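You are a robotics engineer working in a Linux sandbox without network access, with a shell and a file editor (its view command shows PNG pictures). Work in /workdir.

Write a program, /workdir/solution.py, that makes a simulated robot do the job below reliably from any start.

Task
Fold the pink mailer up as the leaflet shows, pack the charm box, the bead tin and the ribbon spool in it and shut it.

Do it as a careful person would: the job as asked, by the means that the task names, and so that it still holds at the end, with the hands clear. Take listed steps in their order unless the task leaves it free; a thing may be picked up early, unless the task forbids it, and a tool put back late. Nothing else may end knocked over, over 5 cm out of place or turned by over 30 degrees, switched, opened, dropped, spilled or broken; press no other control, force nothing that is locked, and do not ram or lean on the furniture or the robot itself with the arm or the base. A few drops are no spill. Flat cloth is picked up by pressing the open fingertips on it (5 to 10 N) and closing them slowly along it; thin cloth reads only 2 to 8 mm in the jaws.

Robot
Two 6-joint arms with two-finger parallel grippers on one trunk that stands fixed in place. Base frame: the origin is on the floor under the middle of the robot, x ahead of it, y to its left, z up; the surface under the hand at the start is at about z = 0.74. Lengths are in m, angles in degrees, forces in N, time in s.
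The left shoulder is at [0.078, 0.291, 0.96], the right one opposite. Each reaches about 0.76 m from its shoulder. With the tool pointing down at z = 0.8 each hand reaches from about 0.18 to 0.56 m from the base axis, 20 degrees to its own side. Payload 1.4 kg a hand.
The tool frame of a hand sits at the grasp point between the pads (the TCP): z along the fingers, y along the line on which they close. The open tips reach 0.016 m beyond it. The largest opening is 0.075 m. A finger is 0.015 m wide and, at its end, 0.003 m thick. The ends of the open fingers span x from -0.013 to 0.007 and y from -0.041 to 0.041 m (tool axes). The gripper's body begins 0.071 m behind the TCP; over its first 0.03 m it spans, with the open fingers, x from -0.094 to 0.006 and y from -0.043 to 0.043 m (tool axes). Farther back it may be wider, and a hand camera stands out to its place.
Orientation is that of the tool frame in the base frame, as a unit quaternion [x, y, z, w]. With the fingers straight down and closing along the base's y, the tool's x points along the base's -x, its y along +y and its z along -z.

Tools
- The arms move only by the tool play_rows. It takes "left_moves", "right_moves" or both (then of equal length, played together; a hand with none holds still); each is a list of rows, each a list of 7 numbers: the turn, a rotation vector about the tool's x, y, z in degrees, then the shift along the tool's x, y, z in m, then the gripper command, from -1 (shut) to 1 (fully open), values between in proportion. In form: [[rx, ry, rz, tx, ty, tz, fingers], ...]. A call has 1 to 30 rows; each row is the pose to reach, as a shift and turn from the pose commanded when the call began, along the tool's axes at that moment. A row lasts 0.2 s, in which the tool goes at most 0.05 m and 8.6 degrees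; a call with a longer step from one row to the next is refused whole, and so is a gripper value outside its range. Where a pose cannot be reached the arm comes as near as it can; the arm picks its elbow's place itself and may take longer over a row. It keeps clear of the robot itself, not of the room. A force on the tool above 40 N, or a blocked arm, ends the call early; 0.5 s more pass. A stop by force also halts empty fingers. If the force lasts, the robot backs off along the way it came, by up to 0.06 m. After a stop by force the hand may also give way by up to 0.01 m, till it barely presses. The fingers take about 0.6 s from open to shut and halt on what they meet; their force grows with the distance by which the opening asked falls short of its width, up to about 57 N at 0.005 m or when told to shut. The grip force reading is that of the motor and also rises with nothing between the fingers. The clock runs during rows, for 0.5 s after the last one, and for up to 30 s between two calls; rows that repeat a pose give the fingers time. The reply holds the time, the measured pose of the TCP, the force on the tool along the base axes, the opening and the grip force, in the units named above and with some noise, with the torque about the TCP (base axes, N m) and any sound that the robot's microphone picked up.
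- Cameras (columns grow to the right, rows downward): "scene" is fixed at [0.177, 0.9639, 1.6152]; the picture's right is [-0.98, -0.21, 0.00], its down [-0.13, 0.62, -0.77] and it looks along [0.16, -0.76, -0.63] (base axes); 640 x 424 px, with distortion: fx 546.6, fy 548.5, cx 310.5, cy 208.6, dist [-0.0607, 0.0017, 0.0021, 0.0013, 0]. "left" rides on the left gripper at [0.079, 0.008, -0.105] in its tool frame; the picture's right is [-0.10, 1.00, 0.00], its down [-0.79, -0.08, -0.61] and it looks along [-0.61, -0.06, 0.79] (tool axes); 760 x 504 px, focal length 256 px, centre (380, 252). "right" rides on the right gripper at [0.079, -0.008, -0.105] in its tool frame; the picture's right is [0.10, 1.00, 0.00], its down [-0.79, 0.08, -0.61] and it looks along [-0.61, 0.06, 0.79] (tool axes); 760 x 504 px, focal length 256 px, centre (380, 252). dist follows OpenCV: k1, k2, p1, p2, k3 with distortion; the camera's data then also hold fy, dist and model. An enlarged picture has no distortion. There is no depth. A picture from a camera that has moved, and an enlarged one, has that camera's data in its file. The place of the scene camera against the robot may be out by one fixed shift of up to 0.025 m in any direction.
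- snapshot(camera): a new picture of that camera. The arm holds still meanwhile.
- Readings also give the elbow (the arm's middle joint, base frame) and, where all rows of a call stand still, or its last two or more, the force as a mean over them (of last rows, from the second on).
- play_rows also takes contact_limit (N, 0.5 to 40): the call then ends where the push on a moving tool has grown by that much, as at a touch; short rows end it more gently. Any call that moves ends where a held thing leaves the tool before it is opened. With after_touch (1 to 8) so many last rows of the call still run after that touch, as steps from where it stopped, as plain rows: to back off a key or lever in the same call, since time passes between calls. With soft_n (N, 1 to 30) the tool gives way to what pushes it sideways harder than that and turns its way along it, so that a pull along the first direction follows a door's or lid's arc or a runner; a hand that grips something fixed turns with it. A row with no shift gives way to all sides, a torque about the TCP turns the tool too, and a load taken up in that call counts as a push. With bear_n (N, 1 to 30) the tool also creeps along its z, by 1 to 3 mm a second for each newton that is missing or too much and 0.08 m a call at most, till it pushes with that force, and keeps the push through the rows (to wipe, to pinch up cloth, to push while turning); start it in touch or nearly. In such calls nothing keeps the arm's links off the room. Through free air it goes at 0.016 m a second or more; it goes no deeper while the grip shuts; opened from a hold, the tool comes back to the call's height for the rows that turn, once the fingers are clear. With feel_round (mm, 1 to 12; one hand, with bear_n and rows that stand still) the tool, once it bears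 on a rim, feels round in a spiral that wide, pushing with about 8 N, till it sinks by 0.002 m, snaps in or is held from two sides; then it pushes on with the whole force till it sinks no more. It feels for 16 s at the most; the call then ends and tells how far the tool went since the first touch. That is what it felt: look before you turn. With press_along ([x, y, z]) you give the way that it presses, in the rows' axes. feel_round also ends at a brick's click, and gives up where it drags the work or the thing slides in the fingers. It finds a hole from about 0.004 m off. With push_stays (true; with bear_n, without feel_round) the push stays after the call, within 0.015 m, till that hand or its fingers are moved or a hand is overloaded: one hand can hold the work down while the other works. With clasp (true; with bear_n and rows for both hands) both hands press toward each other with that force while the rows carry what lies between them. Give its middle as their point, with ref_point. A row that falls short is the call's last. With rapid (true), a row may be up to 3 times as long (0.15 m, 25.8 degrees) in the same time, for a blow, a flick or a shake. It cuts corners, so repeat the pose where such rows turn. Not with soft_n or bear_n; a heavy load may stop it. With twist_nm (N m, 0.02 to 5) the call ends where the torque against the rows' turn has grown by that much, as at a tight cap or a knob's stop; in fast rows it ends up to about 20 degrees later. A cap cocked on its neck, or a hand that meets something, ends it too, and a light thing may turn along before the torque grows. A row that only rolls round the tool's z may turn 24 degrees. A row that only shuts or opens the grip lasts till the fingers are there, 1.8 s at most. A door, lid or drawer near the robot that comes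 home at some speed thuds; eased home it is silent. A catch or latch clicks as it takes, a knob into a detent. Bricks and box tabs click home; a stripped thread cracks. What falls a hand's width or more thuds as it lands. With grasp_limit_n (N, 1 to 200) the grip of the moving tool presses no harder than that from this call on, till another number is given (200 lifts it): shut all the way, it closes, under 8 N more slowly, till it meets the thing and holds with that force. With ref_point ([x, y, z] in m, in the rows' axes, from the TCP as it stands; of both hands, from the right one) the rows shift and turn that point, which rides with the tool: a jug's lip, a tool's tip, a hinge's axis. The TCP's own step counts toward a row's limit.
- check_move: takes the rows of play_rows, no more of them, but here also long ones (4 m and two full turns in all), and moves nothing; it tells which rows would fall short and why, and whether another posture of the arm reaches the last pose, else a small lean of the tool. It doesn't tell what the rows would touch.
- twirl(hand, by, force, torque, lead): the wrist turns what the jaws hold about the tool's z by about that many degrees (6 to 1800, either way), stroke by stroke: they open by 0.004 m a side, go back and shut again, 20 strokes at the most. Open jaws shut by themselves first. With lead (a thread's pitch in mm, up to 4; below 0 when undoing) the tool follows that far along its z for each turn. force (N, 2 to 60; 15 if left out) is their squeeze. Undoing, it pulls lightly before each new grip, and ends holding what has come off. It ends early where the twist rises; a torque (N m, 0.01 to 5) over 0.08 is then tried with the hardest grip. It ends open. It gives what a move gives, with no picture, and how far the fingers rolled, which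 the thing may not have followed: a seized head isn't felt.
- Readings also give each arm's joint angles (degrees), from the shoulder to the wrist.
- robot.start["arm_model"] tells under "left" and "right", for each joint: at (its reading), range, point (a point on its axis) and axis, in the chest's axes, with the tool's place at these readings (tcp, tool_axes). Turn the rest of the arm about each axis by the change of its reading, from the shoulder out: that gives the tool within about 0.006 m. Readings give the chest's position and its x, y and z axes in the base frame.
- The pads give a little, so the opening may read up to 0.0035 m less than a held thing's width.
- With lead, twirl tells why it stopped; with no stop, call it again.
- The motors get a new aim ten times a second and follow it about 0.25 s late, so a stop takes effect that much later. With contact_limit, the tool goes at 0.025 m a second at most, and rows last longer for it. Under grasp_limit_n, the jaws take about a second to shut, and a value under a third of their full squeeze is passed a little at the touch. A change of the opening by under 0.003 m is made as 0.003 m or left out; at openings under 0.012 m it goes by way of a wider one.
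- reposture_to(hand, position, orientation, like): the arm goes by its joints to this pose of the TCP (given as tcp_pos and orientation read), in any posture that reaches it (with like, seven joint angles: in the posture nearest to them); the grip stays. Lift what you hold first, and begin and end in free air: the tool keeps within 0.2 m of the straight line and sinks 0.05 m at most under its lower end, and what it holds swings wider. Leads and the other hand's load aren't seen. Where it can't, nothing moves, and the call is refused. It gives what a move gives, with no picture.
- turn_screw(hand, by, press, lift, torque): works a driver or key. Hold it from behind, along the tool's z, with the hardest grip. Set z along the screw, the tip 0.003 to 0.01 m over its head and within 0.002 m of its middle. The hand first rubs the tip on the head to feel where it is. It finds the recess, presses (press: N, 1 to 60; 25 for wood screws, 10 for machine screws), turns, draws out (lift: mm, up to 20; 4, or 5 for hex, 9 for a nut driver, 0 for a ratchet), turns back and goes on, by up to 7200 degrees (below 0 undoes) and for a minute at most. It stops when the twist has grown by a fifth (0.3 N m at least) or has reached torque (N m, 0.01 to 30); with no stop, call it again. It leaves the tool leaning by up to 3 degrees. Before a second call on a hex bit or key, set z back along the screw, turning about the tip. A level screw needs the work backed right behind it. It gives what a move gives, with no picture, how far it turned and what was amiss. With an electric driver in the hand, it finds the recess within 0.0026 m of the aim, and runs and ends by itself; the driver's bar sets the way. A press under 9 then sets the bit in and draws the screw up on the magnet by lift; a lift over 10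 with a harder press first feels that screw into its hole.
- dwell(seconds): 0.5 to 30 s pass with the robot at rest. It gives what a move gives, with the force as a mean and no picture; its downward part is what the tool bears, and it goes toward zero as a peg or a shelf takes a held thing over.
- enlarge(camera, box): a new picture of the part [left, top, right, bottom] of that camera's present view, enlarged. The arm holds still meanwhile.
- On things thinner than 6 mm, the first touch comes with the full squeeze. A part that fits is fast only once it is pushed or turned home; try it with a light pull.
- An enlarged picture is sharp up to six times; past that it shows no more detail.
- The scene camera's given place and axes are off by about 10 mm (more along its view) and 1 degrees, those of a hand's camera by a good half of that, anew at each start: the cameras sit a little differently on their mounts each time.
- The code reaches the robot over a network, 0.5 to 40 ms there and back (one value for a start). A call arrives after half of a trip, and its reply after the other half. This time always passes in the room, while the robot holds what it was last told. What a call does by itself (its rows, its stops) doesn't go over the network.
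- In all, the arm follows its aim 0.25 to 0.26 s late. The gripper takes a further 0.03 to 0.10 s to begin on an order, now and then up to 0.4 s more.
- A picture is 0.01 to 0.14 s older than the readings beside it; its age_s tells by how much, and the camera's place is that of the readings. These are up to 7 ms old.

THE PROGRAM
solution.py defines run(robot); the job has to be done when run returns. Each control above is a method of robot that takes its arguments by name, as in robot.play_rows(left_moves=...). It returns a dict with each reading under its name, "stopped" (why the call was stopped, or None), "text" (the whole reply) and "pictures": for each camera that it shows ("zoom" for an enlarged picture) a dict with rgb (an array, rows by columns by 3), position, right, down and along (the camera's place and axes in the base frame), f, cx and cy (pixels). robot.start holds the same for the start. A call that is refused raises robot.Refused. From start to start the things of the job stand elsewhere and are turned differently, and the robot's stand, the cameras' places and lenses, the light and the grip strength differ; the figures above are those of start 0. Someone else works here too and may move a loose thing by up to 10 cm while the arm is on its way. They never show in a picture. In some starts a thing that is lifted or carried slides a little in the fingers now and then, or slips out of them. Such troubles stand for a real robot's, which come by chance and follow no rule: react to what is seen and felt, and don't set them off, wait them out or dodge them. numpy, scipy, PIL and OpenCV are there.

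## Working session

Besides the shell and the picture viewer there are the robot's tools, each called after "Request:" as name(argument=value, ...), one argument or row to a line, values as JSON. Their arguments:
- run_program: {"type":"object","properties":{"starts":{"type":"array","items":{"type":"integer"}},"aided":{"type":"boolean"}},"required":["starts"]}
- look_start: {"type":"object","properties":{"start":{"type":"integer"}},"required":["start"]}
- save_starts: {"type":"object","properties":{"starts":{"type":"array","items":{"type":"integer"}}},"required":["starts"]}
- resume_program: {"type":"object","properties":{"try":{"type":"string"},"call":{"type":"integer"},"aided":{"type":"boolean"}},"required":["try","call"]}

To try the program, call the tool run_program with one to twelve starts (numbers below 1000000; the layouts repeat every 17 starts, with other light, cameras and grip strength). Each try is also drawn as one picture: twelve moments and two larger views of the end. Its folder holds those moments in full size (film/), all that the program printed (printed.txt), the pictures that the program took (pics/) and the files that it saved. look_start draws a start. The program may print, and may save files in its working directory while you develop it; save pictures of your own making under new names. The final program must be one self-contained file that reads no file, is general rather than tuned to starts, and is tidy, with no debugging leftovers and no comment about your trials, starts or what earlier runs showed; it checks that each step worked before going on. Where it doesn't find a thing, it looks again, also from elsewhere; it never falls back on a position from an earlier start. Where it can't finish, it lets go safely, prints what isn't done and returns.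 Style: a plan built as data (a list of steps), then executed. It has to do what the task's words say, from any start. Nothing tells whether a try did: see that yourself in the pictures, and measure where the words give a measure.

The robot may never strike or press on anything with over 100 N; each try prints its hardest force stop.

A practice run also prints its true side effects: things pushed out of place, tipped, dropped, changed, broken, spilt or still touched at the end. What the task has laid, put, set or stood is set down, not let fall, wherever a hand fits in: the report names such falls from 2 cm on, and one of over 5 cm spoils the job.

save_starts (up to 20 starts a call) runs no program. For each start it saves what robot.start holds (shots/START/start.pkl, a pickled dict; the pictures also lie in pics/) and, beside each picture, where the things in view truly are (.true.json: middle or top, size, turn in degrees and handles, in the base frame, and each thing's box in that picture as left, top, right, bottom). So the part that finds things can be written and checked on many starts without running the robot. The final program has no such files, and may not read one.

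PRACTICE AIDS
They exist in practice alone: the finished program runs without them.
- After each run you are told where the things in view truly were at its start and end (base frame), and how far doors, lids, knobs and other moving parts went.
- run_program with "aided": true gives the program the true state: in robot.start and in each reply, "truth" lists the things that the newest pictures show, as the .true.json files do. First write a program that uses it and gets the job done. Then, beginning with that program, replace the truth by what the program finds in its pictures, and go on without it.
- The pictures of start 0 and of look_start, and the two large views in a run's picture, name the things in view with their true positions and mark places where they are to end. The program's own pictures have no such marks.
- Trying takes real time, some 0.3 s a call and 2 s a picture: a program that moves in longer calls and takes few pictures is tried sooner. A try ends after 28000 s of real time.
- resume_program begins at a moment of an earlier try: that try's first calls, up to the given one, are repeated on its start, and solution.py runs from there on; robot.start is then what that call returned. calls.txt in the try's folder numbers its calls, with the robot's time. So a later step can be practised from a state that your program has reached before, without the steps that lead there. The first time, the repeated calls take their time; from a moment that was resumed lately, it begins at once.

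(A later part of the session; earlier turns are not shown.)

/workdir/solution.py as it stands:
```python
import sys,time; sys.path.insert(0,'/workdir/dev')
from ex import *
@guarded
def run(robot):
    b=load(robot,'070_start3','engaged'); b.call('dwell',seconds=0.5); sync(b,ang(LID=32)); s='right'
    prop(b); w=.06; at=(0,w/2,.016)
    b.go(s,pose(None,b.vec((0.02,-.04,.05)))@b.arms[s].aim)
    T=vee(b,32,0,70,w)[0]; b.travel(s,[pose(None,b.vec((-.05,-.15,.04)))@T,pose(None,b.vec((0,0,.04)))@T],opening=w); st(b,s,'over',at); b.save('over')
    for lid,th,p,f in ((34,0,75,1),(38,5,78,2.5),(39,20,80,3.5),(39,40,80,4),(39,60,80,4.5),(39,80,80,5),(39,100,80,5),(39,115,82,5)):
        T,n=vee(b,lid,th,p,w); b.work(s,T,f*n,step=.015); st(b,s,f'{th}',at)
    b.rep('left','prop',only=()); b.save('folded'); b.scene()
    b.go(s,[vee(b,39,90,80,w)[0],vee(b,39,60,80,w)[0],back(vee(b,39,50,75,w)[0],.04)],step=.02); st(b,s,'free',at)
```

```bash
cd /workdir; cat src/c_vision.py src/d_blank.py src/e_hands.py
```

```text
# ---------------------------------------------------------------- pictures

class Picture:
    def __init__(self, data):
        self.rgb = np.asarray(data["rgb"])
        self.pose = pose(frame(data["along"], data["right"]), data["position"])
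        self.focal = np.array([data["f"], data.get("fy", data["f"])])
        self.centre = np.array([data["cx"], data["cy"]])
        self.distortion = data.get("dist")
        smooth = cv2.GaussianBlur(self.rgb.astype(np.float32), (0, 0), 0.7)
        self.light = smooth.mean(2)
        self.colour = smooth / self.white(smooth)
        red, green, blue = np.moveaxis(self.colour, 2, 0)
        self.pinkness = red + blue - 2 * green

    def white(self, smooth):
        """The colour of the table top, which is the commonest pale thing."""
        pixels = smooth[::4, ::4].reshape(-1, 3) + 1
        pale = pixels[(np.abs(np.log(pixels[:, 0] / pixels[:, 1]) - 0.05) < 0.15) & (pixels[:, 1] > 90)]
        if len(pale) < 200:
            return np.array([200.0, 190.0, 172.0], np.float32)
        return np.median(pale[pale[:, 1] >= np.median(pale[:, 1])], axis=0)

    def pink(self):
        red, green, blue = np.moveaxis(np.log(self.colour + 0.02), 2, 0)
        return (red - green > 0.17) & (red - green < 0.8) & (blue - green > 0.02) & (red > -1.2)

    def pale(self):
        red, green, blue = np.moveaxis(np.log(self.colour + 0.02), 2, 0)
        return (np.abs(red - green) < 0.12) & (np.abs(blue - green) < 0.2) & (green > -0.6)

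    def project(self, points, camera=None):
        """Pixels of points; those behind the camera come out far off the picture."""
        local = app(inv(self.pose if camera is None else camera), points)
        x, y = np.moveaxis(local[..., :2] / np.maximum(local[..., 2:], 1e-4), -1, 0)
        if self.distortion is not None:
            k1, k2, p1, p2, k3 = self.distortion
            r = np.minimum(x * x + y * y, 1.0)
            scale = 1 + r * (k1 + r * (k2 + r * k3))
            x, y = x * scale + 2 * p1 * x * y + p2 * (r + 2 * x * x), y * scale + 2 * p2 * x * y + p1 * (r + 2 * y * y)
        return self.centre + self.focal * np.stack([x, y], -1)

    def from_above(self, image, T, xs, ys):
        """The image spread over the grid xs, ys of the plane z = 0 of the pose T; zero outside the view."""
        grid = np.stack([*np.meshgrid(xs, ys), np.zeros((len(ys), len(xs)))], -1)
        pixels = np.clip(self.project(app(T, grid)), -50, 5000).astype(np.float32)
        return cv2.remap(image.astype(np.float32), pixels, None, cv2.INTER_LINEAR)


def find_fingertips(pictures):
    """Directions to both fingertips in the camera's axes, from enlarged pictures with different backgrounds."""
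    light = np.max([p.light / np.percentile(p.light, 70) for p in pictures], axis=0)
    dark = light < (np.percentile(light, 5) + np.percentile(light, 50)) / 2
    count, labels, stats, _ = cv2.connectedComponentsWithStats(dark.astype(np.uint8))
    fingers = sorted(range(1, count), key=lambda i: -stats[i, cv2.CC_STAT_AREA])[:2]
    if len(fingers) < 2 or min(stats[fingers, cv2.CC_STAT_AREA]) < 1500:
        raise Trouble("a hand's camera does not show its fingertips")
    focal, centre, tips = pictures[0].focal, pictures[0].centre, []
    for finger in fingers:
        rows, columns = np.nonzero(labels == finger)
        tip = np.array([columns[rows < rows.min() + 0.006 * focal[0]].mean(), rows.min()])
        tips.append((tip - centre) / focal)
    return np.array(sorted(tips, key=lambda tip: tip[0]))


def edge_marks(corners, spacing=0.004):
    """Points along the sides of a closed outline, and the direction of the side at each."""
    points, directions = [], []
    for a, b in zip(corners, np.roll(corners, -1, axis=0)):
        length = np.linalg.norm(b - a)
        if length >= 0.005:
            count = max(1, int((length - 0.003) / spacing))
            along = 0.0015 + (np.arange(count) + 0.5) / count * (length - 0.003)
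            points += [a + (b - a) * t / length for t in along]
            directions += [(b - a) / length] * count
    return np.array(points), np.array(directions)


def find_edges(picture, camera, points, directions, outward, reach):
    """Search across each edge point for the end of the pink: which were found, where, and the edge's normal."""
    pixels = picture.project(points, camera)
    tangent = picture.project(points + 1e-4 * directions, camera) - pixels
    normal = tangent[:, ::-1] * (-1, 1) / (np.linalg.norm(tangent, axis=1, keepdims=True) + 1e-12)
    normal *= np.sign(((picture.project(points + 1e-4 * outward, camera) - pixels) * normal).sum(1, keepdims=True))
    offsets = np.arange(-reach - 3, reach + 3.1, 0.5)
    where = np.moveaxis(pixels[:, None] + normal[:, None] * offsets[:, None], -1, 0)[::-1]
    pinkness = map_coordinates(picture.pinkness, where, order=1, cval=np.nan)
    green = map_coordinates(picture.colour[..., 1], where, order=1)
    drop = np.nan_to_num(pinkness[:, :-6] - pinkness[:, 6:], nan=-1.0)
    index, best = np.arange(len(points)), drop[:, 3:-3].argmax(1) + 3
    before, peak, after = (drop[index, best + k] for k in (-1, 0, 1))
    fine = np.clip(0.5 * (before - after) / np.minimum(before - 2 * peak + after, -1e-6), -1, 1)
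    found = (peak > 0.1) & (green[index, np.minimum(best + 14, len(offsets) - 1)] > 0.45)
    return found, pixels + normal * (offsets[best + 3] + 0.5 * fine)[:, None], normal


# ---------------------------------------------------------------- the flat blank

HALF_OUTLINE = np.array([
    (-110, 0), (-111.5, 5.4), (-115.3, 9.3), (-120.8, 10.8), (-120.8, 90), (-118.7, 90), (-116.8, 118.5), (-103, 143.4),
    (-65.4, 143.4), (-61.4, 139), (-59.8, 139), (-59.8, 156.3), (-55.9, 156.3), (-52.8, 222.3), (52.8, 222.3),
    (55.9, 156.3), (59.8, 156.3), (59.8, 139), (61.4, 139), (65.4, 143.4), (103, 143.4), (116.8, 118.5), (118.7, 90),
    (120.8, 90), (122.5, 82), (127.2, 96.8), (137.6, 110.4), (153.2, 123.5), (171.4, 134.7), (209.4, 134.7),
    (227.6, 82.3), (234.8, 82.3), (234.8, 76.8), (272.2, 76.6), (280.8, 73.3), (288.3, 65.6), (291, 56.8), (291, 0)]) / 1000
OUTLINE = np.vstack([HALF_OUTLINE, (HALF_OUTLINE * (1, -1))[-2:0:-1]])


def guess_blank(pictures):
    """The pose of the flat blank that best matches the pink in the pictures, and how well it does (up to 1)."""
    cell = 0.006
    xs, ys = np.arange(-0.2, 1.1, cell), np.arange(-0.9, 0.7, cell)
    votes = sum(p.from_above(p.pink() * 1.0 - p.pale(), on_table(0, 0, 0), xs, ys) for p in pictures)
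    votes = np.clip(votes, -1, 1)
    half, best = 58, (-1, None)
    for yaw in range(-180, 180, 3):
        shape = np.zeros((2 * half + 1, 2 * half + 1), np.float32)
        cv2.fillPoly(shape, [np.round(OUTLINE @ rot(Z, yaw)[:2, :2].T / cell + half).astype(np.int32)], 1)
        pattern = 2 * shape - cv2.dilate(shape, np.ones((11, 11)))
        _, score, _, (i, j) = cv2.minMaxLoc(cv2.matchTemplate(votes, pattern, cv2.TM_CCORR) / np.abs(pattern).sum())
        if score > best[0]:
            best = score, on_table(xs[i + half], ys[j + half], yaw)
    return best[1], best[0]


def fit_flat(picture, mailer):
    """The camera's pose in the axes of the flat blank, from its outline; None if that is not seen well."""
    points, directions = edge_marks(np.c_[OUTLINE, np.full(len(OUTLINE), CARD)])
    outward, camera = np.cross(Z, directions), inv(mailer) @ picture.pose
    for reach in (45, 45, 35, 25, 18, 12, 6, 4, 3):
        found, edges, normals = find_edges(picture, camera, points, directions, outward, reach)

        def misses(v):
            across = ((picture.project(points[found], camera @ nudge(v)) - edges[found]) * normals[found]).sum(1)
            return np.r_[across, v * (0.5, 0.5, 0.5, 0.03, 0.03, 0.03)]

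        fit = least_squares(misses, np.zeros(6), loss="cauchy", f_scale=reach / 5, x_scale=(1, 1, 1, 4, 4, 4), max_nfev=25)
        camera = camera @ nudge(fit.x)
    return camera if (np.abs(fit.fun[:-6]) < 0.7).sum() > 140 else None


# ---------------------------------------------------------------- calibration

TIP_BOX = [260, 150, 500, 290]
TIP_OPENING = 0.06
TIP_MARKS = np.array([(0.004, side * (TIP_OPENING / 2 + 0.0015), 0.016) for side in (-1, 1)])
PARKED = {"left": downward((0.28, 0.33, 0.97)), "right": downward((0.28, -0.40, 0.97))}


def viewing_poses(arm, mailer, count):
    """Varied poses low over the blank from which the hand's camera sees it, in an order that is short to travel."""
    draw, poses = np.random.default_rng(0).uniform, []
    for _ in range(4000):
        T = downward(app(mailer, draw((-0.12, -0.2, 0.07), (0.15, 0.2, 0.15))), *draw((-90, -15, -40), (90, 35, 40)))
        camera, sight = app(T, (0.079, 0, -0.105)), T[:3, :3] @ (-0.4, 0, 0.9)
        seen = camera + sight * (TABLE - camera[2]) / sight[2]
        clear = min(camera[0], app(T, (-0.044, 0, -0.2))[0]) > 0.21
        if clear and np.linalg.norm(seen - app(mailer, (0.04, 0, 0))) < 0.13 and arm.room(T) > 10:
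            poses.append(T)
        if len(poses) == count:
            break
    ordered = [arm.aim]
    while poses:
        ordered.append(poses.pop(np.argmin([np.dot(apart(ordered[-1], T), (1, 0.004)) for T in poses])))
    return ordered[1:]


def calibrate(rig, side, mailer, count=14):
    """Fit the arm and its camera to views of the flat blank. Returns the blank's pose, as fitted along with them."""
    arm, views, close_ups = rig.arms[side], [], []
    for i, T in enumerate(viewing_poses(arm, mailer, count)):
        rig.go(side, T, opening=TIP_OPENING, linger=2)
        camera = fit_flat(rig.look(side), mailer)
        if camera is not None:
            views.append((arm.q, arm.trailing, arm.weight(arm.q), camera))
        if i % 4 == 1:
            close_ups.append(rig.look(side, TIP_BOX))
    if len(views) < count / 2:
        raise Trouble(f"the {side} camera does not see the blank well")
    tips = find_fingertips(close_ups)
    marks = TIP_MARKS + np.outer((-0.5, 0.5), Y) * (rig.width(side) - TIP_OPENING)

    def blank(v):
        return mailer @ nudge((0, 0, v[-3], v[-2], v[-1], 0))

    def misses(v):
        arm.calibrate(v[:-3] * SPREAD)
        rows = []
        for q, trailing, weight, camera in views:
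            error = inv(arm.true_pose(q, trailing, weight)) @ blank(v) @ camera @ inv(arm.mount)
            rows += [error[:3, 3] / 0.0007, np.degrees(rotvec(error[:3, :3])) / 0.12]
        local = app(inv(arm.mount), marks)
        rows.append((local[:, :2] / local[:, 2:] - tips).ravel() / 0.001)
        return np.concatenate(rows + [v[:-3], v[-3:] * ((0.1, 0.01, 0.01) if side == "right" else (10, 5, 5))])

    fit = least_squares(misses, np.r_[arm.values / SPREAD, 0, 0, 0], method="lm", max_nfev=300)
    fit = least_squares(misses, fit.x, loss="soft_l1", f_scale=1.5, max_nfev=8)
    arm.calibrate(fit.x[:-3] * SPREAD)
    rig.debug = views, fit
    return blank(fit.x)


# ---------------------------------------------------------------- what the hands can do to the mailer

TIP = (0, 0, 0.016)


def grip(x, y, lean, flip):
    """The tool's pose in a panel's axes, with its tips at x, y. Without lean (toward y) they point at the crease."""
    z = np.array([-cos(lean), sin(lean), 0])
    R = np.column_stack([np.cross(flip * Z, z), flip * Z, z])
    return pose(R, np.array([x, y, 0]) - R @ TIP)


def back(T, distance):
    return T @ pose(None, (0, 0, -distance))


class Bench(Rig):
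    """The robot at the mailer, whose pose is self.M. Points, directions and forces are given in the mailer's axes."""

    holder = None

    def hand(self, point, z, x, at=TIP):
        """The tool's pose that has its point `at` on `point`, its z along z and its x about along x."""
        R = frame(z, x)
        return self.M @ pose(R, np.asarray(point, float) - R @ at)

    def vec(self, v):
        return np.asarray(v, float) @ self.M[:3, :3].T

    def tip(self, side, at=TIP):
        return app(inv(self.M) @ self.arms[side].pose, at)

    def hold(self, side, point, z, x, force):
        T = self.hand(point, z, x)
        self.go(side, [pose(None, 0.08 * Z) @ T, pose(None, 0.008 * Z) @ T], opening=0)
        self.go(side, T, -3 * Z, step=0.01)
        self.go(side, T, -force * Z, linger=1)
        self.holder = side, force

    def unhold(self, side, rise=0.08):
        T = self.arms[side].aim
        self.go(side, [T, pose(None, rise * Z) @ T])
        self.holder = None

    def work(self, side, path, pushes=0.0, opening=None, **options):
        """Move one hand, pushing as told; a hand that holds the mailer down leans against that push."""
        if opening is not None:
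            self.arms[side].opening = opening
        path = np.reshape(path, (-1, 4, 4))
        paths, pushes = {side: path}, {side: self.vec(np.broadcast_to(pushes, (len(path), 3)))}
        if self.holder:
            other, force = self.holder
            paths[other], pushes[other] = self.arms[other].aim, -force * Z - 0.5 * pushes[side][-1] * (1, 1, 0)
        return self.move(paths, pushes, **options)

    def place(self, panel, changes=None, M=None):
        return (self.M if M is None else M) @ fold({**self.angles, **(changes or {})})[panel]

    def pinch(self, side, panel, G, run_up=0.05, opening=0.04):
        T = self.place(panel) @ G
        self.travel(side, back(T, run_up), opening=opening)
        self.go(side, T, step=0.02, linger=1)
        return self.fingers(side, 0)

    def let_go(self, side, run_up=0.05, opening=0.04):
        arm = self.arms[side]
        self.go(side, arm.aim)
        self.fingers(side, opening)
        self.go(side, back(arm.aim, run_up))
        if self.holder and self.holder[0] == side:
            self.holder = None

    def follow(self, side, poses, ways, force, most=12.0, stride=0.010, trace=None):
        """Push a panel along a path of poses, each time with the force that it took last, along that pose's way.
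        Returns the forces felt, by the index of the pose that was reached."""
        arm, tips, felt, reached = self.arms[side], app_each(poses, TIP), [], 0
        length = np.r_[0, np.cumsum(np.linalg.norm(np.diff(tips, axis=0), axis=1))]
        for _ in range(int(length[-1] / stride) + 12):
            goal = min(np.searchsorted(length, length[reached] + stride), len(poses) - 1)
            self.work(side, poses[goal], force * ways[reached], step=0.015)
            reached = np.linalg.norm(tips - app(arm.pose, TIP), axis=1).argmin()
            force = float(np.clip(arm.felt() @ self.vec(ways[reached]), 0, most))
            felt.append((reached, force))
            if trace:
                trace(reached, force)
            if length[-1] - length[reached] < 0.003 or force == most:
                break
        return np.array(felt)

    def drag(self, goal):
        """Press on both inner walls and slide the mailer. The fingers slip a third of the way, so they go farther."""
        spots = {side: (0, 0.2 * s, CARD) for side, s in SIGN.items()}

        def on(side, M, height=0.0):
            p = app(M, spots[side]) + height * Z
            out = (p - self.arms[side].points[0]) * (1, 1, 0)
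            z = -Z + unit(out) * np.interp(np.linalg.norm(out), (0.42, 0.66), (0, 0.9))
            R = frame(z, -out)
            return pose(R, p - R @ TIP)

        M = self.M
        ends = [between(M, goal, t) for t in np.linspace(0, 1.45, 9)[1:]]
        self.move({side: [on(side, M, 0.1), on(side, M, 0.01)] for side in SIDES}, opening=0)
        self.move({side: on(side, M) for side in SIDES}, {side: -5 * Z for side in SIDES}, linger=1)
        pushes = {side: [-5 * Z + 2 * unit(on(side, b)[:3, 3] - on(side, a)[:3, 3]) for a, b in zip([M] + ends, ends)] for side in SIDES}
        self.move({side: [on(side, T) for T in ends] for side in SIDES}, pushes, step=0.015, linger=2)
        self.move({side: [on(side, ends[-1]), on(side, ends[-1], 0.1)] for side in SIDES})
```

```bash
cd /workdir; cat dev/dv.py dev/ex.py
```

```text
import sys,glob,pickle,os
for _f in sorted(glob.glob('/workdir/src/*.py')): exec(compile(open(_f).read(),_f,'exec'),globals())
np.set_printoptions(suppress=True,linewidth=200,formatter={'float':lambda x:f'{x:g}','int':str})
SH={'front wall':'FW','back wall':'BW','lid':'LID'}
class Dev(Bench):
    n=0; truth=None
    def call(s,name,**kw):
        if s.robot is None: return dry_call(s,name,kw)
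        r=Bench.call(s,name,**kw); s.n+=1
        if 'truth' in r: s.truth=r['truth']
        if name in('play_rows','reposture_to'):
            for l in r['text'].split('\n'):
                if not l.startswith(('clock','left_','right_','chest','stops so','left joints','right joints')): print('    !',s.n,l[:200].replace('the force on the tool changed by as much as was asked; the commanded pose now lies on the row\'s line, as far along as the tool got','touch'))
        return r
    def __getstate__(s):
        d=dict(s.__dict__); d.pop('robot'); d['reply']={k:v for k,v in d['reply'].items() if k!='pictures'}; return d
    def save(s,name):
        if not DRY: pickle.dump(s,open(f'state_{name}.pkl','wb')); print(f'== saved {name} at call {s.n}')
    def T(s): return {t['name']:t for t in (s.truth or [])}
    def angs(s):
        if DRY: return __import__('collections').defaultdict(lambda:45)
        sh=lambda n:SH.get(n[12:],''.join(w[0] for w in n.split()[2:]).upper())
        return {sh(n):t['now'] for n,t in sorted(s.T().items()) if 'now' in t}
    def trueM(s):
        m=s.T()['pink mailer']; return on_table(*m['centre'][:2],m['yaw']+90)
    def rep(s,k,tag='',pt=(0,0,.016),only=None):
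        if DRY: return
        a=s.arms[k]; I=inv(s.M); p=app(I@a.pose,pt)*1000; e=app(I@a.aim,pt)*1000-p; m=s.T().get('pink mailer',{'centre':[0,0,0],'yaw':0,'tilt':0})
        c=app(I,m['centre'])*1000
        print(f'{s.n:3d} {tag:8s}{k[0]}',np.round(p,1),'aim+',np.round(e).astype(int),'felt',np.round(I[:3,:3]@a.felt(),1),f'w{s.width(k)*1000:.1f}','| box',np.round(c).astype(int),round(m['yaw']+90-heading(s.M)),m['tilt'],' '.join(f'{n}={v:.0f}' for n,v in s.angs().items() if (abs(v)>1.5 if only is None else n in only)))
    def note_command(s,arm,part,stopped):
        Bench.note_command(s,arm,part,stopped)
        if DRY: arm.q=arm.wanted
    def look(s,*a,**k):
        return None if DRY else Bench.look(s,*a,**k)
    def scene(s,half=0.2,at=(0.03,0,0.05)):
        if DRY: return
        sc=s.sc; pts=sc.project(app(s.M,np.array(at)+half*np.array([(1,0,0),(-1,0,0),(0,1,0),(0,-1,0)])))
        c=pts.mean(0); w=np.abs(pts-c).max(); 
        s.call('enlarge',camera='scene',box=[int(max(0,c[0]-w)),int(max(0,c[1]-w*.66)),int(min(639,c[0]+w)),int(min(423,c[1]+w*.66))])
def quiet():
    if not DRY: sys.stdout=open('log.txt','w',buffering=1)
DRY=bool(os.environ.get('DRY'))
def guarded(f):
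    def run(robot):
        quiet()
        try: f(robot)
        except Exception as e:
            import traceback; tb=traceback.extract_tb(e.__traceback__)
            print('CRASH',repr(e)[:300],[(os.path.basename(t.filename),t.lineno) for t in tb][1:])
    return run
def dry_call(s,name,kw):
    s.n+=1
    if name=='play_rows':
        import plan
        L={}
        for k,a in s.arms.items():
            rows=kw.get(k+'_moves'); L[k]=np.array([a.command@nudge(np.r_[r[:3],np.array(r[3:6])*1000]) for r in rows] if rows else [a.command]*len(next(v for n,v in kw.items() if n.endswith('_moves'))))
        worst={}
        for i in range(len(L['left'])):
            g,far,room,q=plan.gaps('left',L['left'][i:i+1],s.arms['left'].opening,np.eye(4),{},('right',L['right'][i],s.arms['right'].opening))
            g2,far2,room2,_=plan.gaps('right',L['right'][i:i+1],s.arms['right'].opening,np.eye(4),{})
            for n,d,f in (('hands',g['other'][0],far),('plateL',g['plate'][0],far),('plateR',g2['plate'][0],far2)):
                if d.min()<worst.get(n,(0.008,))[0]: worst[n]=(d.min(),f[d.argmin()],i)
            for n,r in (('roomL',room[0]),('roomR',room2[0])):
                if r/1000<worst.get(n,(0.005,))[0]: worst[n]=(r/1000,0,i)
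        if worst:
            import traceback; ln=[t.lineno for t in traceback.extract_stack() if t.filename.endswith('solution.py')]
            print('   dry',s.n,'line',ln,' '.join(f'{n}:{d*1000:.0f}@{f*1000:.0f}r{i}' for n,(d,f,i) in worst.items()))
    return {'text':'','stopped':None}
def load(robot,run,name):
    s=pickle.load(open(f'/workdir/runs/{run}/state_{name}.pkl','rb')); s.robot=robot
    for a in s.arms.values(): a.__dict__.setdefault('push',np.zeros(3))
    return s
def tool(M,point,z,x,at=(0,0,.016)):
    R=frame(z,x); return M@pose(R,np.asarray(point,float)-R@at)
def relocate(b,k):
    p=b.look(k); C=fit_flat(p,b.M)
    if C is None: print('   relocate failed'); return b.M
    M=p.pose@inv(C); print('   relocated',np.round(app(inv(b.M),M[:3,3])*1000,1),round(heading(M)-heading(b.M),1)); 
    b.M=on_table(M[0,3],M[1,3],heading(M)); return b.M
def truthM(b):
    T=b.T(); A=[];B=[]
    for n,p in (('front wall',(-59,0)),('back wall',(59,0)),('left outer wall',(0,93.3)),('right outer wall',(0,-93.3))):
        if 'pink mailer '+n in T: A.append(p);B.append(T['pink mailer '+n]['pivot'][:2])
    A=np.array(A+[(0,0)])/1000;B=np.array(B+[T['pink mailer']['centre'][:2]]); a=A-A.mean(0); c=B-B.mean(0)
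    yaw=np.degrees(np.arctan2((a[:,0]*c[:,1]-a[:,1]*c[:,0]).sum(),(a*c).sum())) if len(A)>2 else T['pink mailer']['yaw']+90
    return on_table(*(B.mean(0)-rot(Z,yaw)[:2,:2]@A.mean(0)),yaw)
def sync(b,guess=None):
    b.__dict__.setdefault('angles',{})
    if DRY: b.angles=dict(b.angles,**(guess or {})); return b.M
    T=b.T(); b.angles=dict(b.angles,**{n[12:]:t['now'] for n,t in T.items() if 'now' in t})
    if 'pink mailer' in T: b.angles['tipped']=T['pink mailer']['tilt'] if T['pink mailer']['tilt']>5 and b.angles.get('right outer wall',0)<20 else 0
    P=fold(b.angles); N=[n for n in('front wall','back wall','left outer wall','right outer wall','left front ear','right front ear','left back ear','right back ear') if 'pink mailer '+n in T]
    A=np.array([P[n][:2,3] for n in N]); B=np.array([T['pink mailer '+n]['pivot'][:2] for n in N]); 
    k=[i for i,n in enumerate(N) if 'wall' in n]
    if len(k)>1: A,B=A[k],B[k]
    a=A-A.mean(0); c=B-B.mean(0)
    yaw=np.degrees(np.arctan2((a[:,0]*c[:,1]-a[:,1]*c[:,0]).sum(),(a*c).sum()))
    M=on_table(*(B.mean(0)-rot(Z,yaw)[:2,:2]@A.mean(0)),yaw)
    if not hasattr(b,'off'): b.off=b.M@inv(M)
    b.M=b.off@M; return b.M
ABB={'FW':'front wall','BW':'back wall','LID':'lid','TF':'tuck flap','TIP':'tipped'}
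for _s in SIDES:
    for _n in ('front ear','back ear','outer wall','wall top','inner wall','lid wing'): ABB[(_s[0]+''.join(w[0] for w in _n.split())).upper()]=_s+' '+_n
def ang(**k): return {ABB[a]:v for a,v in k.items()}
from dv import *
OTHER={'left':'right','right':'left'}
def holder(b,s,force=10,FW=83):
    G=grip(.032,-SIGN[s]*.06,SIGN[s]*27,SIGN[s]); T=b.place('front wall')@G
    b.travel(s,pose(None,.03*Z)@back(T,.07),opening=.04); b.pinch(s,'front wall',G,.05); b.G=G
    b.go(s,b.place('front wall',ang(FW=FW))@G,-force*Z); b.holder=s,force; b.angles['front wall']=FW
def carry(b,Ms):
    s,f=b.holder
    b.go(s,b.arms[s].aim,-1*Z); b.go(s,[b.place('front wall',M=M)@b.G for M in Ms],-1*Z,step=.025); b.M=Ms[-1]; b.go(s,b.arms[s].aim,-f*Z)
def park(b,s): b.travel(s,downward((.28,.2 if s=='left' else -.45,.96),0))
EARS={'RFE':[((.1,.56,-.82),(0,.8,.6)),((0,.56,-.83),(-.2,.8,.58)),((-.15,.56,-.82),(-.2,.8,.58))],
   'RBE':[((0,.7,-.7),(-1,0,0)),((0,.6,-.8),(-.3,.8,.58)),((.28,.56,-.78),(0,.8,.58))],
   'LFE':[((.2,-.7,-.67),(0,.7,-.7)),((.1,-.74,-.67),(.1,.66,-.7)),((-.14,-.72,-.68),(.25,.66,-.7))],
   'LBE':[((0,-.78,-.62),(-1,0,0)),((.05,-.74,-.66),(-.1,.66,-.7)),((.3,-.74,-.6),(.5,.66,-.6))]}
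def ear(b,e,hold=5,top=None):
    s='left' if e[0]=='L' else 'right'; keys=EARS[e]; g=SIGN[s]; top=top or (170 if e[1]=='B' else 165)
    def at(a):
        z,x=[[np.interp(a,(55,105,170),[k[j][i] for k in keys]) for i in range(3)] for j in(0,1)]; h=np.interp(a,(30,90),(.022,.032))
        if e[1]=='B':
            psi=np.interp(a,(20,70,160),(0,10,50)); z=np.array([sin(psi),-g*cos(psi),-.9]); x=(-cos(psi),-g*sin(psi),0); h=.02
        P=fold({**b.angles,**ang(**{e:a})})[ABB[e]]; p=app(P,(np.interp(a,(30,90),(.044,.041)),0,-.007))
        p+=P[:3,1]*(h-p[2])/P[2,1]; return b.hand(p,z,x),P[:3,2]
    T=at(-33)[0]; b.travel(s,[pose(None,b.vec((-.06 if e[1]=='B' else .05,g*.07,.06)))@T,pose(None,b.vec((0,g*.04,.005)))@T],opening=0); b.work(s,T); b.rep(s,e)
    for As,f in(((-10,20,40,60),1.3),((80,100,120,140),1.3),((155,top),2)):
        T,D=zip(*map(at,As)); b.work(s,T,f*np.array(D),step=.015); b.rep(s,f'{e}{As[-1]}',only=('FW','BW',e))
    b.call('dwell',seconds=hold); T=[at(a)[0] for a in(150,120,95,75)]
    b.work(s,T+[pose(None,b.vec((0,g*.04,.07)))@T[-1]]); b.rep(s,'rest'); sync(b,ang(**{e:95}))
def raise_back(b,s):
    g=SIGN[s]; w=s+' lid wing'
    def at(a):
        P=fold({**b.angles,'back wall':a})[w]; return b.hand(app(P,(.036,g*.015,-.010)),(.2,-g*.88,-.42),(-1,0,0)),P[:3,2]
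    a0=b.angles['back wall']; T=at(a0-8)[0]; b.travel(s,[pose(None,b.vec((-.08,g*.08,.02)))@T,pose(None,b.vec((0,g*.045,0)))@T]); b.work(s,T); b.rep(s,'behind')
    T,D=zip(*map(at,np.linspace(a0,100,4))); b.work(s,T,.7*np.array(D),step=.015); b.rep(s,'pushed'); b.call('dwell',seconds=1)
    T=at(80)[0]; b.work(s,[T,pose(None,b.vec((0,g*.05,0)))@T]); b.rep(s,'free'); sync(b,ang(BW=82))
def side_pose(b,s,sz,t,w=0,lean=25,u=0):
    n=SIGN[s]*Y; z=(-Z*cos(t)-n*sin(t))*cos(lean)+X*sin(lean); at=(0,-np.sign(frame(z,-X)[:,1]@n)*w/2,.016)
    return b.hand(n*(.0933+sz[0])+Z*sz[1]+X*u,z,-X,at),at
def raise_side(b,s):
    o,f=b.holder; n=SIGN[s]*Y; S=lambda *a,**k:side_pose(b,s,*a,**k)[0]; b.angles['front wall']=91; H=b.place('front wall')@b.G
    b.travel(s,[S((.16,.1),45),S((.155,.03),50)],opening=0)
    b.go(o,H,0*Z); b.go(o,b.M@pose(None,.02*Z)@about(-n*.093,X,4*SIGN[s])@inv(b.M)@H,step=.015); b.rep(o,'lifted')
    b.go(s,[S((.15,.008),50),S((.105,.008),50)],step=.02); b.rep(s,'under')
    b.go(o,H,step=.015); b.go(o,H,-f*Z); b.rep(o,'down')
    for As in((15,30),(45,60),(75,88)):
        b.work(s,[S((.1*cos(a-5),.1*sin(a-5)),np.interp(a,(40,90),(50,35))) for a in As],[1.2*(Z*cos(a)-n*sin(a)) for a in As],step=.02); b.rep(s,f'up{As[-1]}')
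def pry(b,s,N=3,A=62):
    n=SIGN[s]*Y; w=.05; E=n*.2223; hinge=n*.0933
    zt=lambda t:(-Z*cos(t)-n*sin(t))*cos(15)+X*sin(15); at=(.0,np.sign(frame(zt(6),-X)[:,1]@n)*w/2,.016)
    H=lambda p,t=6:b.hand(p,zt(t),-X,at); W=lambda *a,**k:b.work(s,*a,**k)
    b.travel(s,H(E+.015*n+.09*Z),opening=w); W(H(E+.008*n+.006*Z),linger=1)
    W([H(E+.007*n)]*2,[0*Z,-2*Z],step=.01); W(H(E),-3*n-2*Z,step=.01); b.rep(s,'edge',at)
    As=np.linspace(0,A,7)[1:]; arc=lambda a,r=.129:hinge+r*(n*cos(a)+Z*sin(a))
    W([H(arc(a,.129-a*.00005),6+.3*a) for a in As],[-N*(n*cos(a)+Z*sin(a))+min(a/16,1)*(Z*cos(a)-n*sin(a)) for a in As],step=.02); b.rep(s,'up',at)
    W([H(arc(A*.55,.13),12),H(arc(A*.55,.155),12),H(arc(A*.7,.2),12)],step=.015); b.rep(s,'free',at); sync(b,ang(**{s[0].upper()+'OW':20}))
def reposition(b,Ms):
    G=grip(.032,0,0,-1); T=b.place('front wall')@G
    b.travel('right',back(T,.09),opening=.04); b.pinch('right','front wall',G,.05); b.rep('right','pinch')
    b.go('right',[b.place('front wall',M=M)@G for M in Ms],-1*Z,step=.025); b.M=Ms[-1]; b.let_go('right',.08); b.rep('right','carried'); sync(b)
def roll_side(b,s,w=.045):
    n=SIGN[s]*Y; S=lambda *a,**k:side_pose(b,s,*a,w=w,**k)[0]; at=side_pose(b,s,(0,0),0,w)[1]; O=[s[0].upper()+k for k in('OW','WT','IW','FE','BE')]+['BW','FW']
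    b.work(s,S((.018,.09),35),opening=w,linger=2); b.rep(s,'open',at,O)
    for sz,t,f in(((-.004,.09),35,(-3.5,0)),((-.017,.084),33,(-4,-3)),((-.025,.073),28,(-3,-5)),((-.027,.063),22,(-1.5,-6)),((-.032,.052),16,(-1,-5)),((-.036,.038),8,(0,-3)),((-.036,.016),0,(0,-1))):
        b.work(s,S(sz,t,lean=22),f[0]*n+f[1]*Z,step=.015); b.rep(s,f'{sz[1]}',at,O)
    b.arms[s].opening=.028; b.work(s,side_pose(b,s,(-.017,.022),0,.028,32,.012)[0],linger=1); b.rep(s,'w28',only=O)
    P=lambda z,lean=48,u=.032:side_pose(b,s,(-.0035,z),0,0,lean,u)[0]
    b.work(s,side_pose(b,s,(-.017,.024),0,.028,48,.032)[0],step=.015); b.rep(s,'leant',only=O)
    b.work(s,P(.024),opening=.0125,linger=3); b.rep(s,'w12',only=O); b.save('squeezed'+s[0])
def press_side(b,s,forces=(8,14,20,25,30,35)):
    O=[s[0].upper()+k for k in('OW','WT','IW','FE','BE')]+['BW','FW']; P=lambda z,lean=48,u=.032:side_pose(b,s,(-.0035,z),0,0,lean,u)[0]
    b.arms[s].contact=(.004,0,-.071)
    for f in forces:
        b.work(s,P(.012),-f*Z,step=.015,linger=1); b.rep(s,f'press{f}',only=O)
    b.fingers(s,0); b.rep(s,'shut',only=O); b.fingers(s,.0135);  b.rep(s,'loose',only=O); b.fingers(s,0); b.rep(s,'shut',only=O); b.look(s); b.save('pressed'+s[0])
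    b.work(s,P(.018)); b.rep(s,'unloaded',only=O); b.arms[s].contact=TIP
    b.fingers(s,.03); b.rep(s,'opened',only=O); b.go(s,pose(None,.07*Z)@b.arms[s].aim); b.rep(s,'free',only=O); b.look(s)
def swap(b,s):
    o=OTHER[s]; park(b,s); b.let_go(o,.07); park(b,o); sync(b); holder(b,s); sync(b); b.rep(s,'hold')
def lid_holder(b,k='left',force=8):
    G=grip(-.012,0,20,-1); T=b.place('left lid wing')@G
    b.travel(k,pose(None,b.vec((-.03,0,.02)))@back(T,.12),opening=.04); b.pinch(k,'left lid wing',G,.085); b.rep(k,'pinch')
    b.angles.update(ang(BW=91,LID=-18)); b.go(k,b.place('left lid wing')@G,-force*Z,step=.015,linger=1); b.rep(k,'bw'); b.G=G
def raise_side2(b,s,lift=.028):
    o,f=b.holder; n=SIGN[s]*Y; S=lambda *a,**k:side_pose(b,s,*a,**k)[0]; H=b.arms[o].aim
    b.travel(s,[S((.16,.1),45),S((.155,.03),50)],opening=0)
    b.go(o,H,0*Z); b.go(o,b.M@pose(None,lift*Z)@about(-n*.093,X,4*SIGN[s])@inv(b.M)@H,step=.015); b.rep(o,'lifted')
    b.go(s,[S((.15,.007),55),S((.118,.007),55)],step=.02); b.rep(s,'under')
    b.go(o,H,step=.015); b.go(o,H,-f*Z); b.rep(o,'down')
    for As in((15,30,45,60),(75,88)):
        b.work(s,[S(np.interp(a,(10,60),(.116,.1))*np.array((cos(a-5),sin(a-5))),np.interp(a,(40,90),(50,35))) for a in As],[1.2*(Z*cos(a)-n*sin(a)) for a in As],step=.02); b.rep(s,f'up{As[-1]}')
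ROLL=((12,8,15,35,34,-5,-2),(36,12,14,35,34,-5,-5.5),(62,15,13,32,34,-3.5,-9),(85,20,13,28,34,-1,-11.5),(90,40,16,20,28,0,-11),(90,60,20,10,22,0,-9),(90,76,24,2,16,0,-8),(90,88,30,0,11,0,-6))
def roll_pose(b,s,wt,iw,r,t,w,ow=90,lean=22):
    n=SIGN[s]*Y; z=(-Z*cos(t)-n*sin(t))*cos(lean)+X*sin(lean); at=(.007,-np.sign(frame(z,-X)[:,1]@n)*w/2000,.016)
    P=fold({s+' outer wall':ow,s+' wall top':wt,s+' inner wall':iw})[s+' inner wall']
    return b.hand(app(P,(r/1000,0,-.0015)),z,-X,at),at
def roll2(b,s,table=ROLL):
    n=SIGN[s]*Y; O=[s[0].upper()+k for k in('OW','WT','IW','FE','BE')]+['BW','FW']
    T,at=roll_pose(b,s,3,3,17,35,34,ow=78); b.work(s,T,-1.5*n,opening=.034,linger=1,step=.015); b.rep(s,'open',at,O)
    for wt,iw,r,t,w,fn,fz in table:
        T,at=roll_pose(b,s,wt,iw,r,t,w); b.work(s,T,fn*n+fz*Z,opening=w/1000,step=.015); b.rep(s,f'{wt},{iw}',at,O)
def zoom(b,s,p,half=40):
    if DRY: return
    a=b.arms[s]; C=a.pose@a.mount; q=app(inv(C),app(b.M,p)); x,y=380+256*q[0]/q[2],252+256*q[1]/q[2]
    if not(half<x<760-half and half*.66<y<504-half*.66): print('not in view',x,y); return
    return b.look(s,[int(x-half),int(y-half*.66),int(x+half),int(y+half*.66)])
def tab(b,s):
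    if DRY: return
    A=b.angs(); k=s[0].upper(); o,w,i=A[k+'OW'],A[k+'WT'],A[k+'IW']
    print(f'      {o} {w} {i} tab v={93.3+63*cos(o)+7*cos(o+w)+64*cos(o+w+i):.1f} z={1.5+63*sin(o)+7*sin(o+w)+64*sin(o+w+i):.1f} grip {b.reply[s+"_finger_force"]}')
ROLL=((12,8,15,35,34,-5,-2),(36,12,14,35,34,-5,-5.5),(62,15,13,32,34,-3.5,-9),(85,20,13,28,34,-1,-11),(90,33,22,20,34,0,-7),(90,50,32,10,34,0,-4))
def latch(b,s):
    O=[s[0].upper()+k for k in('OW','WT','IW','FE','BE')]+['BW','FW']
    P=lambda z,w:side_pose(b,s,(.0015-w/2,z),0,0,22,0)[0]
    b.work(s,P(.016,.034),step=.01); b.rep(s,'low',only=O); tab(b,s)
    for w in (.028,.023,.018,.013,.009):
        b.work(s,P(.016+(.028-w)*.2,w),opening=w,linger=2); tab(b,s)
    b.call('dwell',seconds=1); b.work(s,P(.014,.009),-5*Z,step=.01,linger=2); b.rep(s,'down',only=O); tab(b,s)
def leave(b,s):
    b.go(s,b.arms[s].pose); b.fingers(s,.04); b.go(s,pose(None,.08*Z)@b.arms[s].aim); b.rep(s,'free'); tab(b,s)
def holder2(b,s,force=8,FW=90):
    G=grip(.032,-SIGN[s]*.045,SIGN[s]*18,SIGN[s]); T=b.place('front wall')@G
    b.travel(s,pose(None,.03*Z)@back(T,.07),opening=.04); b.pinch(s,'front wall',G,.05); b.G=G
    b.go(s,b.place('front wall',ang(FW=FW))@G,-force*Z); b.holder=s,force; b.angles['front wall']=FW
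ROLL=((12,8,15,35,34,-5,-2),(36,12,14,35,34,-5,-5.5),(62,15,13,32,34,-4.5,-8.5),(85,20,13,28,34,-3,-11))
def roll3(b,s):
    n=SIGN[s]*Y; O=[s[0].upper()+k for k in('OW','WT','IW','FE','BE')]+['BW','FW']
    roll2(b,s,ROLL)
    P=lambda z,w,t=0:side_pose(b,s,(.0015-w/2,z),t,0,22,0)[0]
    T,at=roll_pose(b,s,72,10,18,25,34); b.work(s,T,-2*n-2*Z,step=.015); b.rep(s,'eased',at,O)
    b.work(s,P(.066,.046,8),-2*n-2*Z,opening=.046,step=.015,linger=1); b.rep(s,'wide',at,O)
    b.work(s,P(.044,.046),-2*n-5*Z,step=.015); b.rep(s,'z44',at,O)
    b.work(s,P(.03,.038),-1*n-5*Z,opening=.038,step=.015); b.rep(s,'z30',at,O)
    b.work(s,P(.016,.038),-3*Z,step=.015); b.rep(s,'z16',at,O)
def wall_holder(b,s,force=6):
    P=lambda z,w:side_pose(b,s,(.0015-w/2,z),0,0,22,0)[0]
    b.go(s,b.arms[s].pose); b.fingers(s,.016); b.go(s,P(.03,.009),step=.01,linger=1); b.fingers(s,.006); b.go(s,b.arms[s].aim,-force*Z); b.holder=s,force; b.rep(s,'wallhold'); tab(b,s)
def raise_side3(b,s,lift=.003,roll=9):
    o,f=b.holder; n=SIGN[s]*Y; S=lambda *a,**k:side_pose(b,s,*a,**k)[0]; H=b.arms[o].aim
    b.travel(s,[S((.16,.1),45),S((.155,.03),50)],opening=0)
    b.go(o,H,0*Z); b.go(o,b.M@pose(None,lift*Z)@about(-n*.093,X,roll*SIGN[s])@inv(b.M)@H,step=.015); b.rep(o,'lifted')
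    b.go(s,[S((.15,.007),55),S((.118,.007),55)],step=.02); b.rep(s,'under')
    b.go(o,H,step=.015); b.go(o,H,-f*Z); b.rep(o,'down')
    for As in((15,30,45,60),(75,88)):
        b.work(s,[S(np.interp(a,(10,60),(.116,.1))*np.array((cos(a-5),sin(a-5))),np.interp(a,(40,90),(50,35))) for a in As],[1.2*(Z*cos(a)-n*sin(a)) for a in As],step=.02); b.rep(s,f'up{As[-1]}')
def wall_carry(b,M,s='right'):
    H=inv(b.M)@b.arms[s].aim; b.go(s,b.arms[s].aim,-1*Z); b.go(s,M@H,-1*Z,step=.025,linger=1); b.M=M; b.go(s,b.arms[s].aim,-5*Z); b.rep(s,'carried')
def WG(s,lean=57,a=.072,d=.036): return grip(d,-SIGN[s]*(a-.0528),SIGN[s]*lean,-SIGN[s])
def st(b,s,tag,at=TIP):
    b.rep(s,tag,at,only=()); A=b.angs(); DRY or print("      ",{k:A.get(k) for k in("LID","TF","LLW","RLW","FW","BW")})
def prop(b,force=12):
    z=np.array([sin(38)*cos(22),-cos(38)*cos(22),-sin(22)]); H=lambda p:b.hand(p,z,(-cos(38),-sin(38),0),(-.007,0,.016)); u=-.02
    b.go('left',[H((u-.02,.13,.085)),H((u-.008,.1,.078)),H((u-.006,.068,.073))],opening=0,step=.02); b.go('left',H((u,.068,.068)),-3*Z,step=.01); b.go('left',H((u,.068,.066)),-force*Z); b.holder='left',force; st(b,'left','prop')
def vee(b,lid,th,p,w,r=.04):
    P=fold({**b.angles,**ang(LID=lid,TF=th)})['tuck flap']
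    return b.hand(app(P,(r,0,-.0015)),(cos(p),0,-sin(p)),-Y,(0,w/2,.016)),P[:3,2]
```

```bash
cd /workdir; cat dev/plan.py; ls start0 start0/pics; ls runs/074_start3 runs/074_start3/pics | head -40
```

```text
import sys; sys.path.insert(0,'/workdir/dev')
from dv import *
def hand_cloud(w=0.0,side='right'):
    P=[]
    zs=[16,12,8,2,-4,-10,-18,-26,-34,-42,-52,-60,-68]
    for z in zs:
        x0=np.interp(-z,[-16,8,42,52,68],[-7,-27,-62,-96,-96]); t=np.interp(-z,[-16,8,42,52,68],[3.3,7,24,27,29])
        for x in np.linspace(x0,7,max(2,int((7-x0)/12)+2)):
            for s in(1,-1):
                P.append((x,s*(t+w*500),z,0))
                if w>0.01 or x in(x0,7): P.append((x,s*w*500,z,0))
    for x in np.linspace(-85,-4,6):
        for y in np.linspace(-33,33,5):
            if x in(-85,-4) or abs(y)==33: P.append((x,y,-80,11))
    P+=[(-44,0,z,30) for z in(-110,-135,-160,-180)]+[(-84,0,-100,16)]+[(x,0,-123,7) for x in range(-10,70,12)]+[(84,8*SIGN[side],-118,20)]
    P=np.array(P,float)/1000
    return P[:,:3],P[:,3]
def ik(side,T):
    """vectorised; returns room (deg), q-ish, extra spheres"""
    R=T[:,:3,:3]; W=T[:,:3,3]+R@np.array([-.044,0,-.167]); b=np.array([.06,.3*SIGN[side],.96])
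    d=W-b; r=np.hypot(d[:,0],d[:,1]); e=np.c_[d[:,:2]/r[:,None],0*r]; n=np.cross(Z,e); z=R[:,:,2]
    zr=(z*e).sum(1); zn=(z*n).sum(1); pitch=np.degrees(np.arctan2(-z[:,2],zr)); j5=np.degrees(np.arcsin(np.clip(zn,-1,1)))
    d4=e*cos(pitch)[:,None]-Z*sin(pitch)[:,None]; a5=-e*sin(pitch)[:,None]-Z*cos(pitch)[:,None]
    j6=np.degrees(np.arctan2((np.cross(a5,R[:,:,0])*z).sum(1),(a5*R[:,:,0]).sum(1)))
    pr=r-.02-.0737*cos(pitch); pz=d[:,2]+.0737*sin(pitch); D=np.hypot(pr,pz); L1,L2=.264,.2522
    c=(D*D-L1*L1-L2*L2)/(2*L1*L2); bend=np.degrees(np.arccos(np.clip(c,-1,1)))
    up=np.degrees(np.arctan2(pz,pr)+np.arctan2(L2*sin(bend),L1+L2*cos(bend))); j2=90-up; j3=bend+13.7; j4=pitch-j2-(j3-90)
    room=np.min([88-abs(j4),75-abs(j5),118-abs(j6),j3-35,175-j3,118-j2],axis=0); room[c>1]=-30
    J4=W-.0737*d4; El=b+e*(.02+L1*cos(up))[:,None]+Z*(L1*sin(up))[:,None]
    ex=np.stack([W-a5*.04,W-a5*.062,J4,J4*.8+El*.2,J4*.6+El*.4,J4*.4+El*.6,J4*.2+El*.8,El],1)
    return room,np.c_[j2,j3,j4,j5,j6],ex
EXR=np.array([.03,.03,.042,.035,.035,.035,.035,.045])
def panel_dist(P,poses,names=None):
    out={}
    for n,T in poses.items():
        if names is not None and n not in names: continue
        L=(P-T[:3,3].astype(np.float32))@T[:3,:3].astype(np.float32); C=PANELS[n].corners[:,:2]; E=np.roll(C,-1,0)-C
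        N=np.c_[E[:,1],-E[:,0]]/np.linalg.norm(E,axis=1)[:,None]
        d2=(L[...,:2]@N.T.astype(np.float32)-(N*C).sum(1).astype(np.float32)).max(-1)
        out[n]=np.hypot(np.maximum(d2,0),L[...,2])-CARD/2
    return out
def body(side,T,w,M):
    """points (box frame) and radii of hands at box-frame poses T"""
    P,r=hand_cloud(w,side); room,q,ex=ik(side,M@T)
    pts=np.concatenate([np.einsum('nij,pj->npi',T[:,:3,:3],P)+T[:,None,:3,3],app(inv(M),ex)],1)
    far=np.r_[np.minimum(np.linalg.norm(P-(0,w/2,.016),axis=1),np.linalg.norm(P-(0,-w/2,.016),axis=1)),np.full(len(EXR),.2)]
    return pts.astype(np.float32),np.r_[r,EXR],far,room,q
def gaps(side,T,w,M,angles,other=None,skip=(),near=0.012):
    """clearances (m) per obstacle, as dict of (N,P) arrays"""
    pts,r,far,room,q=body(side,T,w,M)
    g={n:d-r for n,d in panel_dist(pts,fold(angles)).items() if n not in skip}
    g['table']=pts[...,2]-r
    Wd=app(M,pts); g['plate']=np.hypot(np.maximum(Wd[...,0]-.175,0),np.maximum(np.maximum(.775-Wd[...,2],Wd[...,2]-.86),0))-r
    if other is not None:
        from scipy.spatial import cKDTree
        op,orr,_,_,_=body(other[0],other[1][None],other[2],M); op=op[0]
        sm=orr==0; d=cKDTree(op[sm]).query(pts,distance_upper_bound=.1)[0]
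        big=(np.linalg.norm(pts[:,:,None]-op[~sm],axis=-1)-orr[~sm]).min(-1)
        g['other']=np.minimum(d,big)-r-.018
    return g,far,room,q
def show(tag,side,T,w,Ms,angles,other=None,skip=()):
    res={};rooms=[]
    for M in Ms:
        g,far,room,q=gaps(side,T[None],w,M,angles,other,skip); rooms.append(room[0])
        for n,d in g.items():
            d=np.where(far>0.02,d[0],1); i=d.argmin()
            if d[i]<res.get(n,(1,))[0]: res[n]=(d[i],far[i])
    inv_={v:k for k,v in ABB.items()}
    low=' '.join(f'{inv_.get(n,n)}:{d*1000:.0f}@{f*1000:.0f}' for n,(d,f) in sorted(res.items(),key=lambda x:x[1]) if d<0.016)
    print(f'{tag:9s}z{np.round(T[:3,2],2)} x{np.round(T[:3,0],2)} room',np.round(rooms).astype(int),'q',np.round(q[0]).astype(int),low)
def grid(step=12):
    Rs=[]
    for t in np.arange(0,97,step):
        for a in np.arange(0,360,360/max(1,round(360*sin(min(t,90))/step))):
            z=np.array([sin(t)*cos(a),sin(t)*sin(a),-cos(t)]); R0=rot(np.cross(-Z,z)+1e-9,t)@frame(-Z,-X)
            Rs+=[R0@rot(Z,s) for s in np.arange(0,360,15)]
    return np.array(Rs)
GRID=grid()
def at_tip(R,p,at=(0,0,.016)):
    T=np.tile(np.eye(4),(len(R),1,1)); T[:,:3,:3]=R; T[:,:3,3]=p-R@np.array(at); return T
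def cost(side,T,w,Ms,angles_list,other=None,skip=(),want=.016,slope=.3):
    c=np.zeros(len(T))
    for M in Ms: c+=np.maximum(14-ik(side,M@T)[0],0)**2*1.0
    ok=np.nonzero(c<300)[0]; c[c>=300]=1e5
    for i in range(0,len(ok),300):
        j=ok[i:i+300]; worst=np.zeros(len(j))
        for k,A in enumerate(angles_list):
            g,far,_,_=gaps(side,T[j],w,Ms[0],A,other if k==0 else None,skip)
            need=np.minimum(want,slope*far-.003)
            for n,d in g.items():
                v=np.maximum(need-d,0)*1000; worst=np.maximum(worst,v.max(1)**2+0.15*(v**2).sum(1))
        c[j]+=worst
    return c
def sweep(side,frames,Ms,w=0.0,other=None,smooth=0.01,extra=None,**kw):
    """frames: list of (tag, tip, angles, skip). DP over orientations."""
    C=[]
    for tag,p,A,skip in frames:
        c=cost(side,at_tip(GRID,p),w,Ms,A if isinstance(A,list) else [A],other,skip,**kw)
        if extra: c=c+extra(tag,GRID)
        C.append(c)
    keep=[np.argsort(c)[:500] for c in C]; tot=C[0][keep[0]]; back=[]
    for k in range(1,len(C)):
        tr=np.einsum('aij,bij->ab',GRID[keep[k]],GRID[keep[k-1]]); d=np.degrees(np.arccos(np.clip((tr-1)/2,-1,1)))
        m=tot[None]+smooth*d**2; back.append(m.argmin(1)); tot=m.min(1)+C[k][keep[k]]
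    i=tot.argmin(); idx=[i]
    for bk in back[::-1]: i=bk[i]; idx.append(i)
    Rs=[GRID[keep[k][i]] for k,i in enumerate(idx[::-1])]; out=[]
    for (tag,p,A,skip),R in zip(frames,Rs):
        T=at_tip(R[None],p)[0]; out.append(T); show(tag,side,T,w,Ms,A[-1] if isinstance(A,list) else A,other,skip)
    return out
def on(panel,A,x,y,off=0.0065):
    return app(fold(A)[ABB[panel]],(x,y,-off))
def TT(p,z,x,at=(0,0,.016)): return tool(np.eye(4),p,z,x,at)
MS=[on_table(.37,-.15,0),on_table(.38,-.24,0)]
if __name__=='__main__':
    st=pickle.load(open('/workdir/shots/3/start.pkl','rb')); U=np.random.default_rng(0).uniform
    for s in SIDES:
        a=Arm(st,s)
        for _ in range(3):
            T=downward(U((.3,-.1,.78),(.45,.1,.9)),*U(-40,40,3)); br=np.degrees(np.arctan2(*(T[:2,3]-a.points[0,:2])[::-1]))
            print(s,a.solve(T,np.array([br*a.axes[0,2],30,100,50,90,0]))[0].round()[1:],ik(s,T[None])[1][0].round())
    print(len(GRID),len(hand_cloud()[0]))
def cmd(side,T,f,M):
    """box-frame commanded pose for a box-frame pose and push"""
    global _B
    if '_B' not in globals(): _B=load(None,'035_start3','rheld')
    a=_B.arms[side]; W=M@T; br=np.degrees(np.arctan2(*(W[:2,3]-a.points[0,:2])[::-1]))
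    q,_=a.joints_for(W,np.array([br*a.axes[0,2],30,100,50,90,0])); g=a.give(q,M[:3,:3]@np.array(f,float))
    return inv(M)@a.true_pose(q+g)
def pair(tag,L,fl,wl,R,fr,wr,Ms):
    out=[]
    for M in Ms:
        g,far,_,_=gaps('left',cmd('left',L,fl,M)[None],wl,M,{},('right',cmd('right',R,fr,M),wr)); d=g['other'][0]; out.append(f'{d.min()*1000:.0f}@{far[d.argmin()]*1000:.0f}')
    print(tag,'hand-hand',out)
start0:
pics

start0/pics:
000_left.json
000_left.png
000_right.json
000_right.png
000_scene.json
000_scene.png
runs/074_start3:
calls.txt
film
film.png
log.txt
pics
printed.txt
solution.py
state_folded.pkl
state_over.pkl

runs/074_start3/pics:
701_zoom.json
701_zoom.png
```

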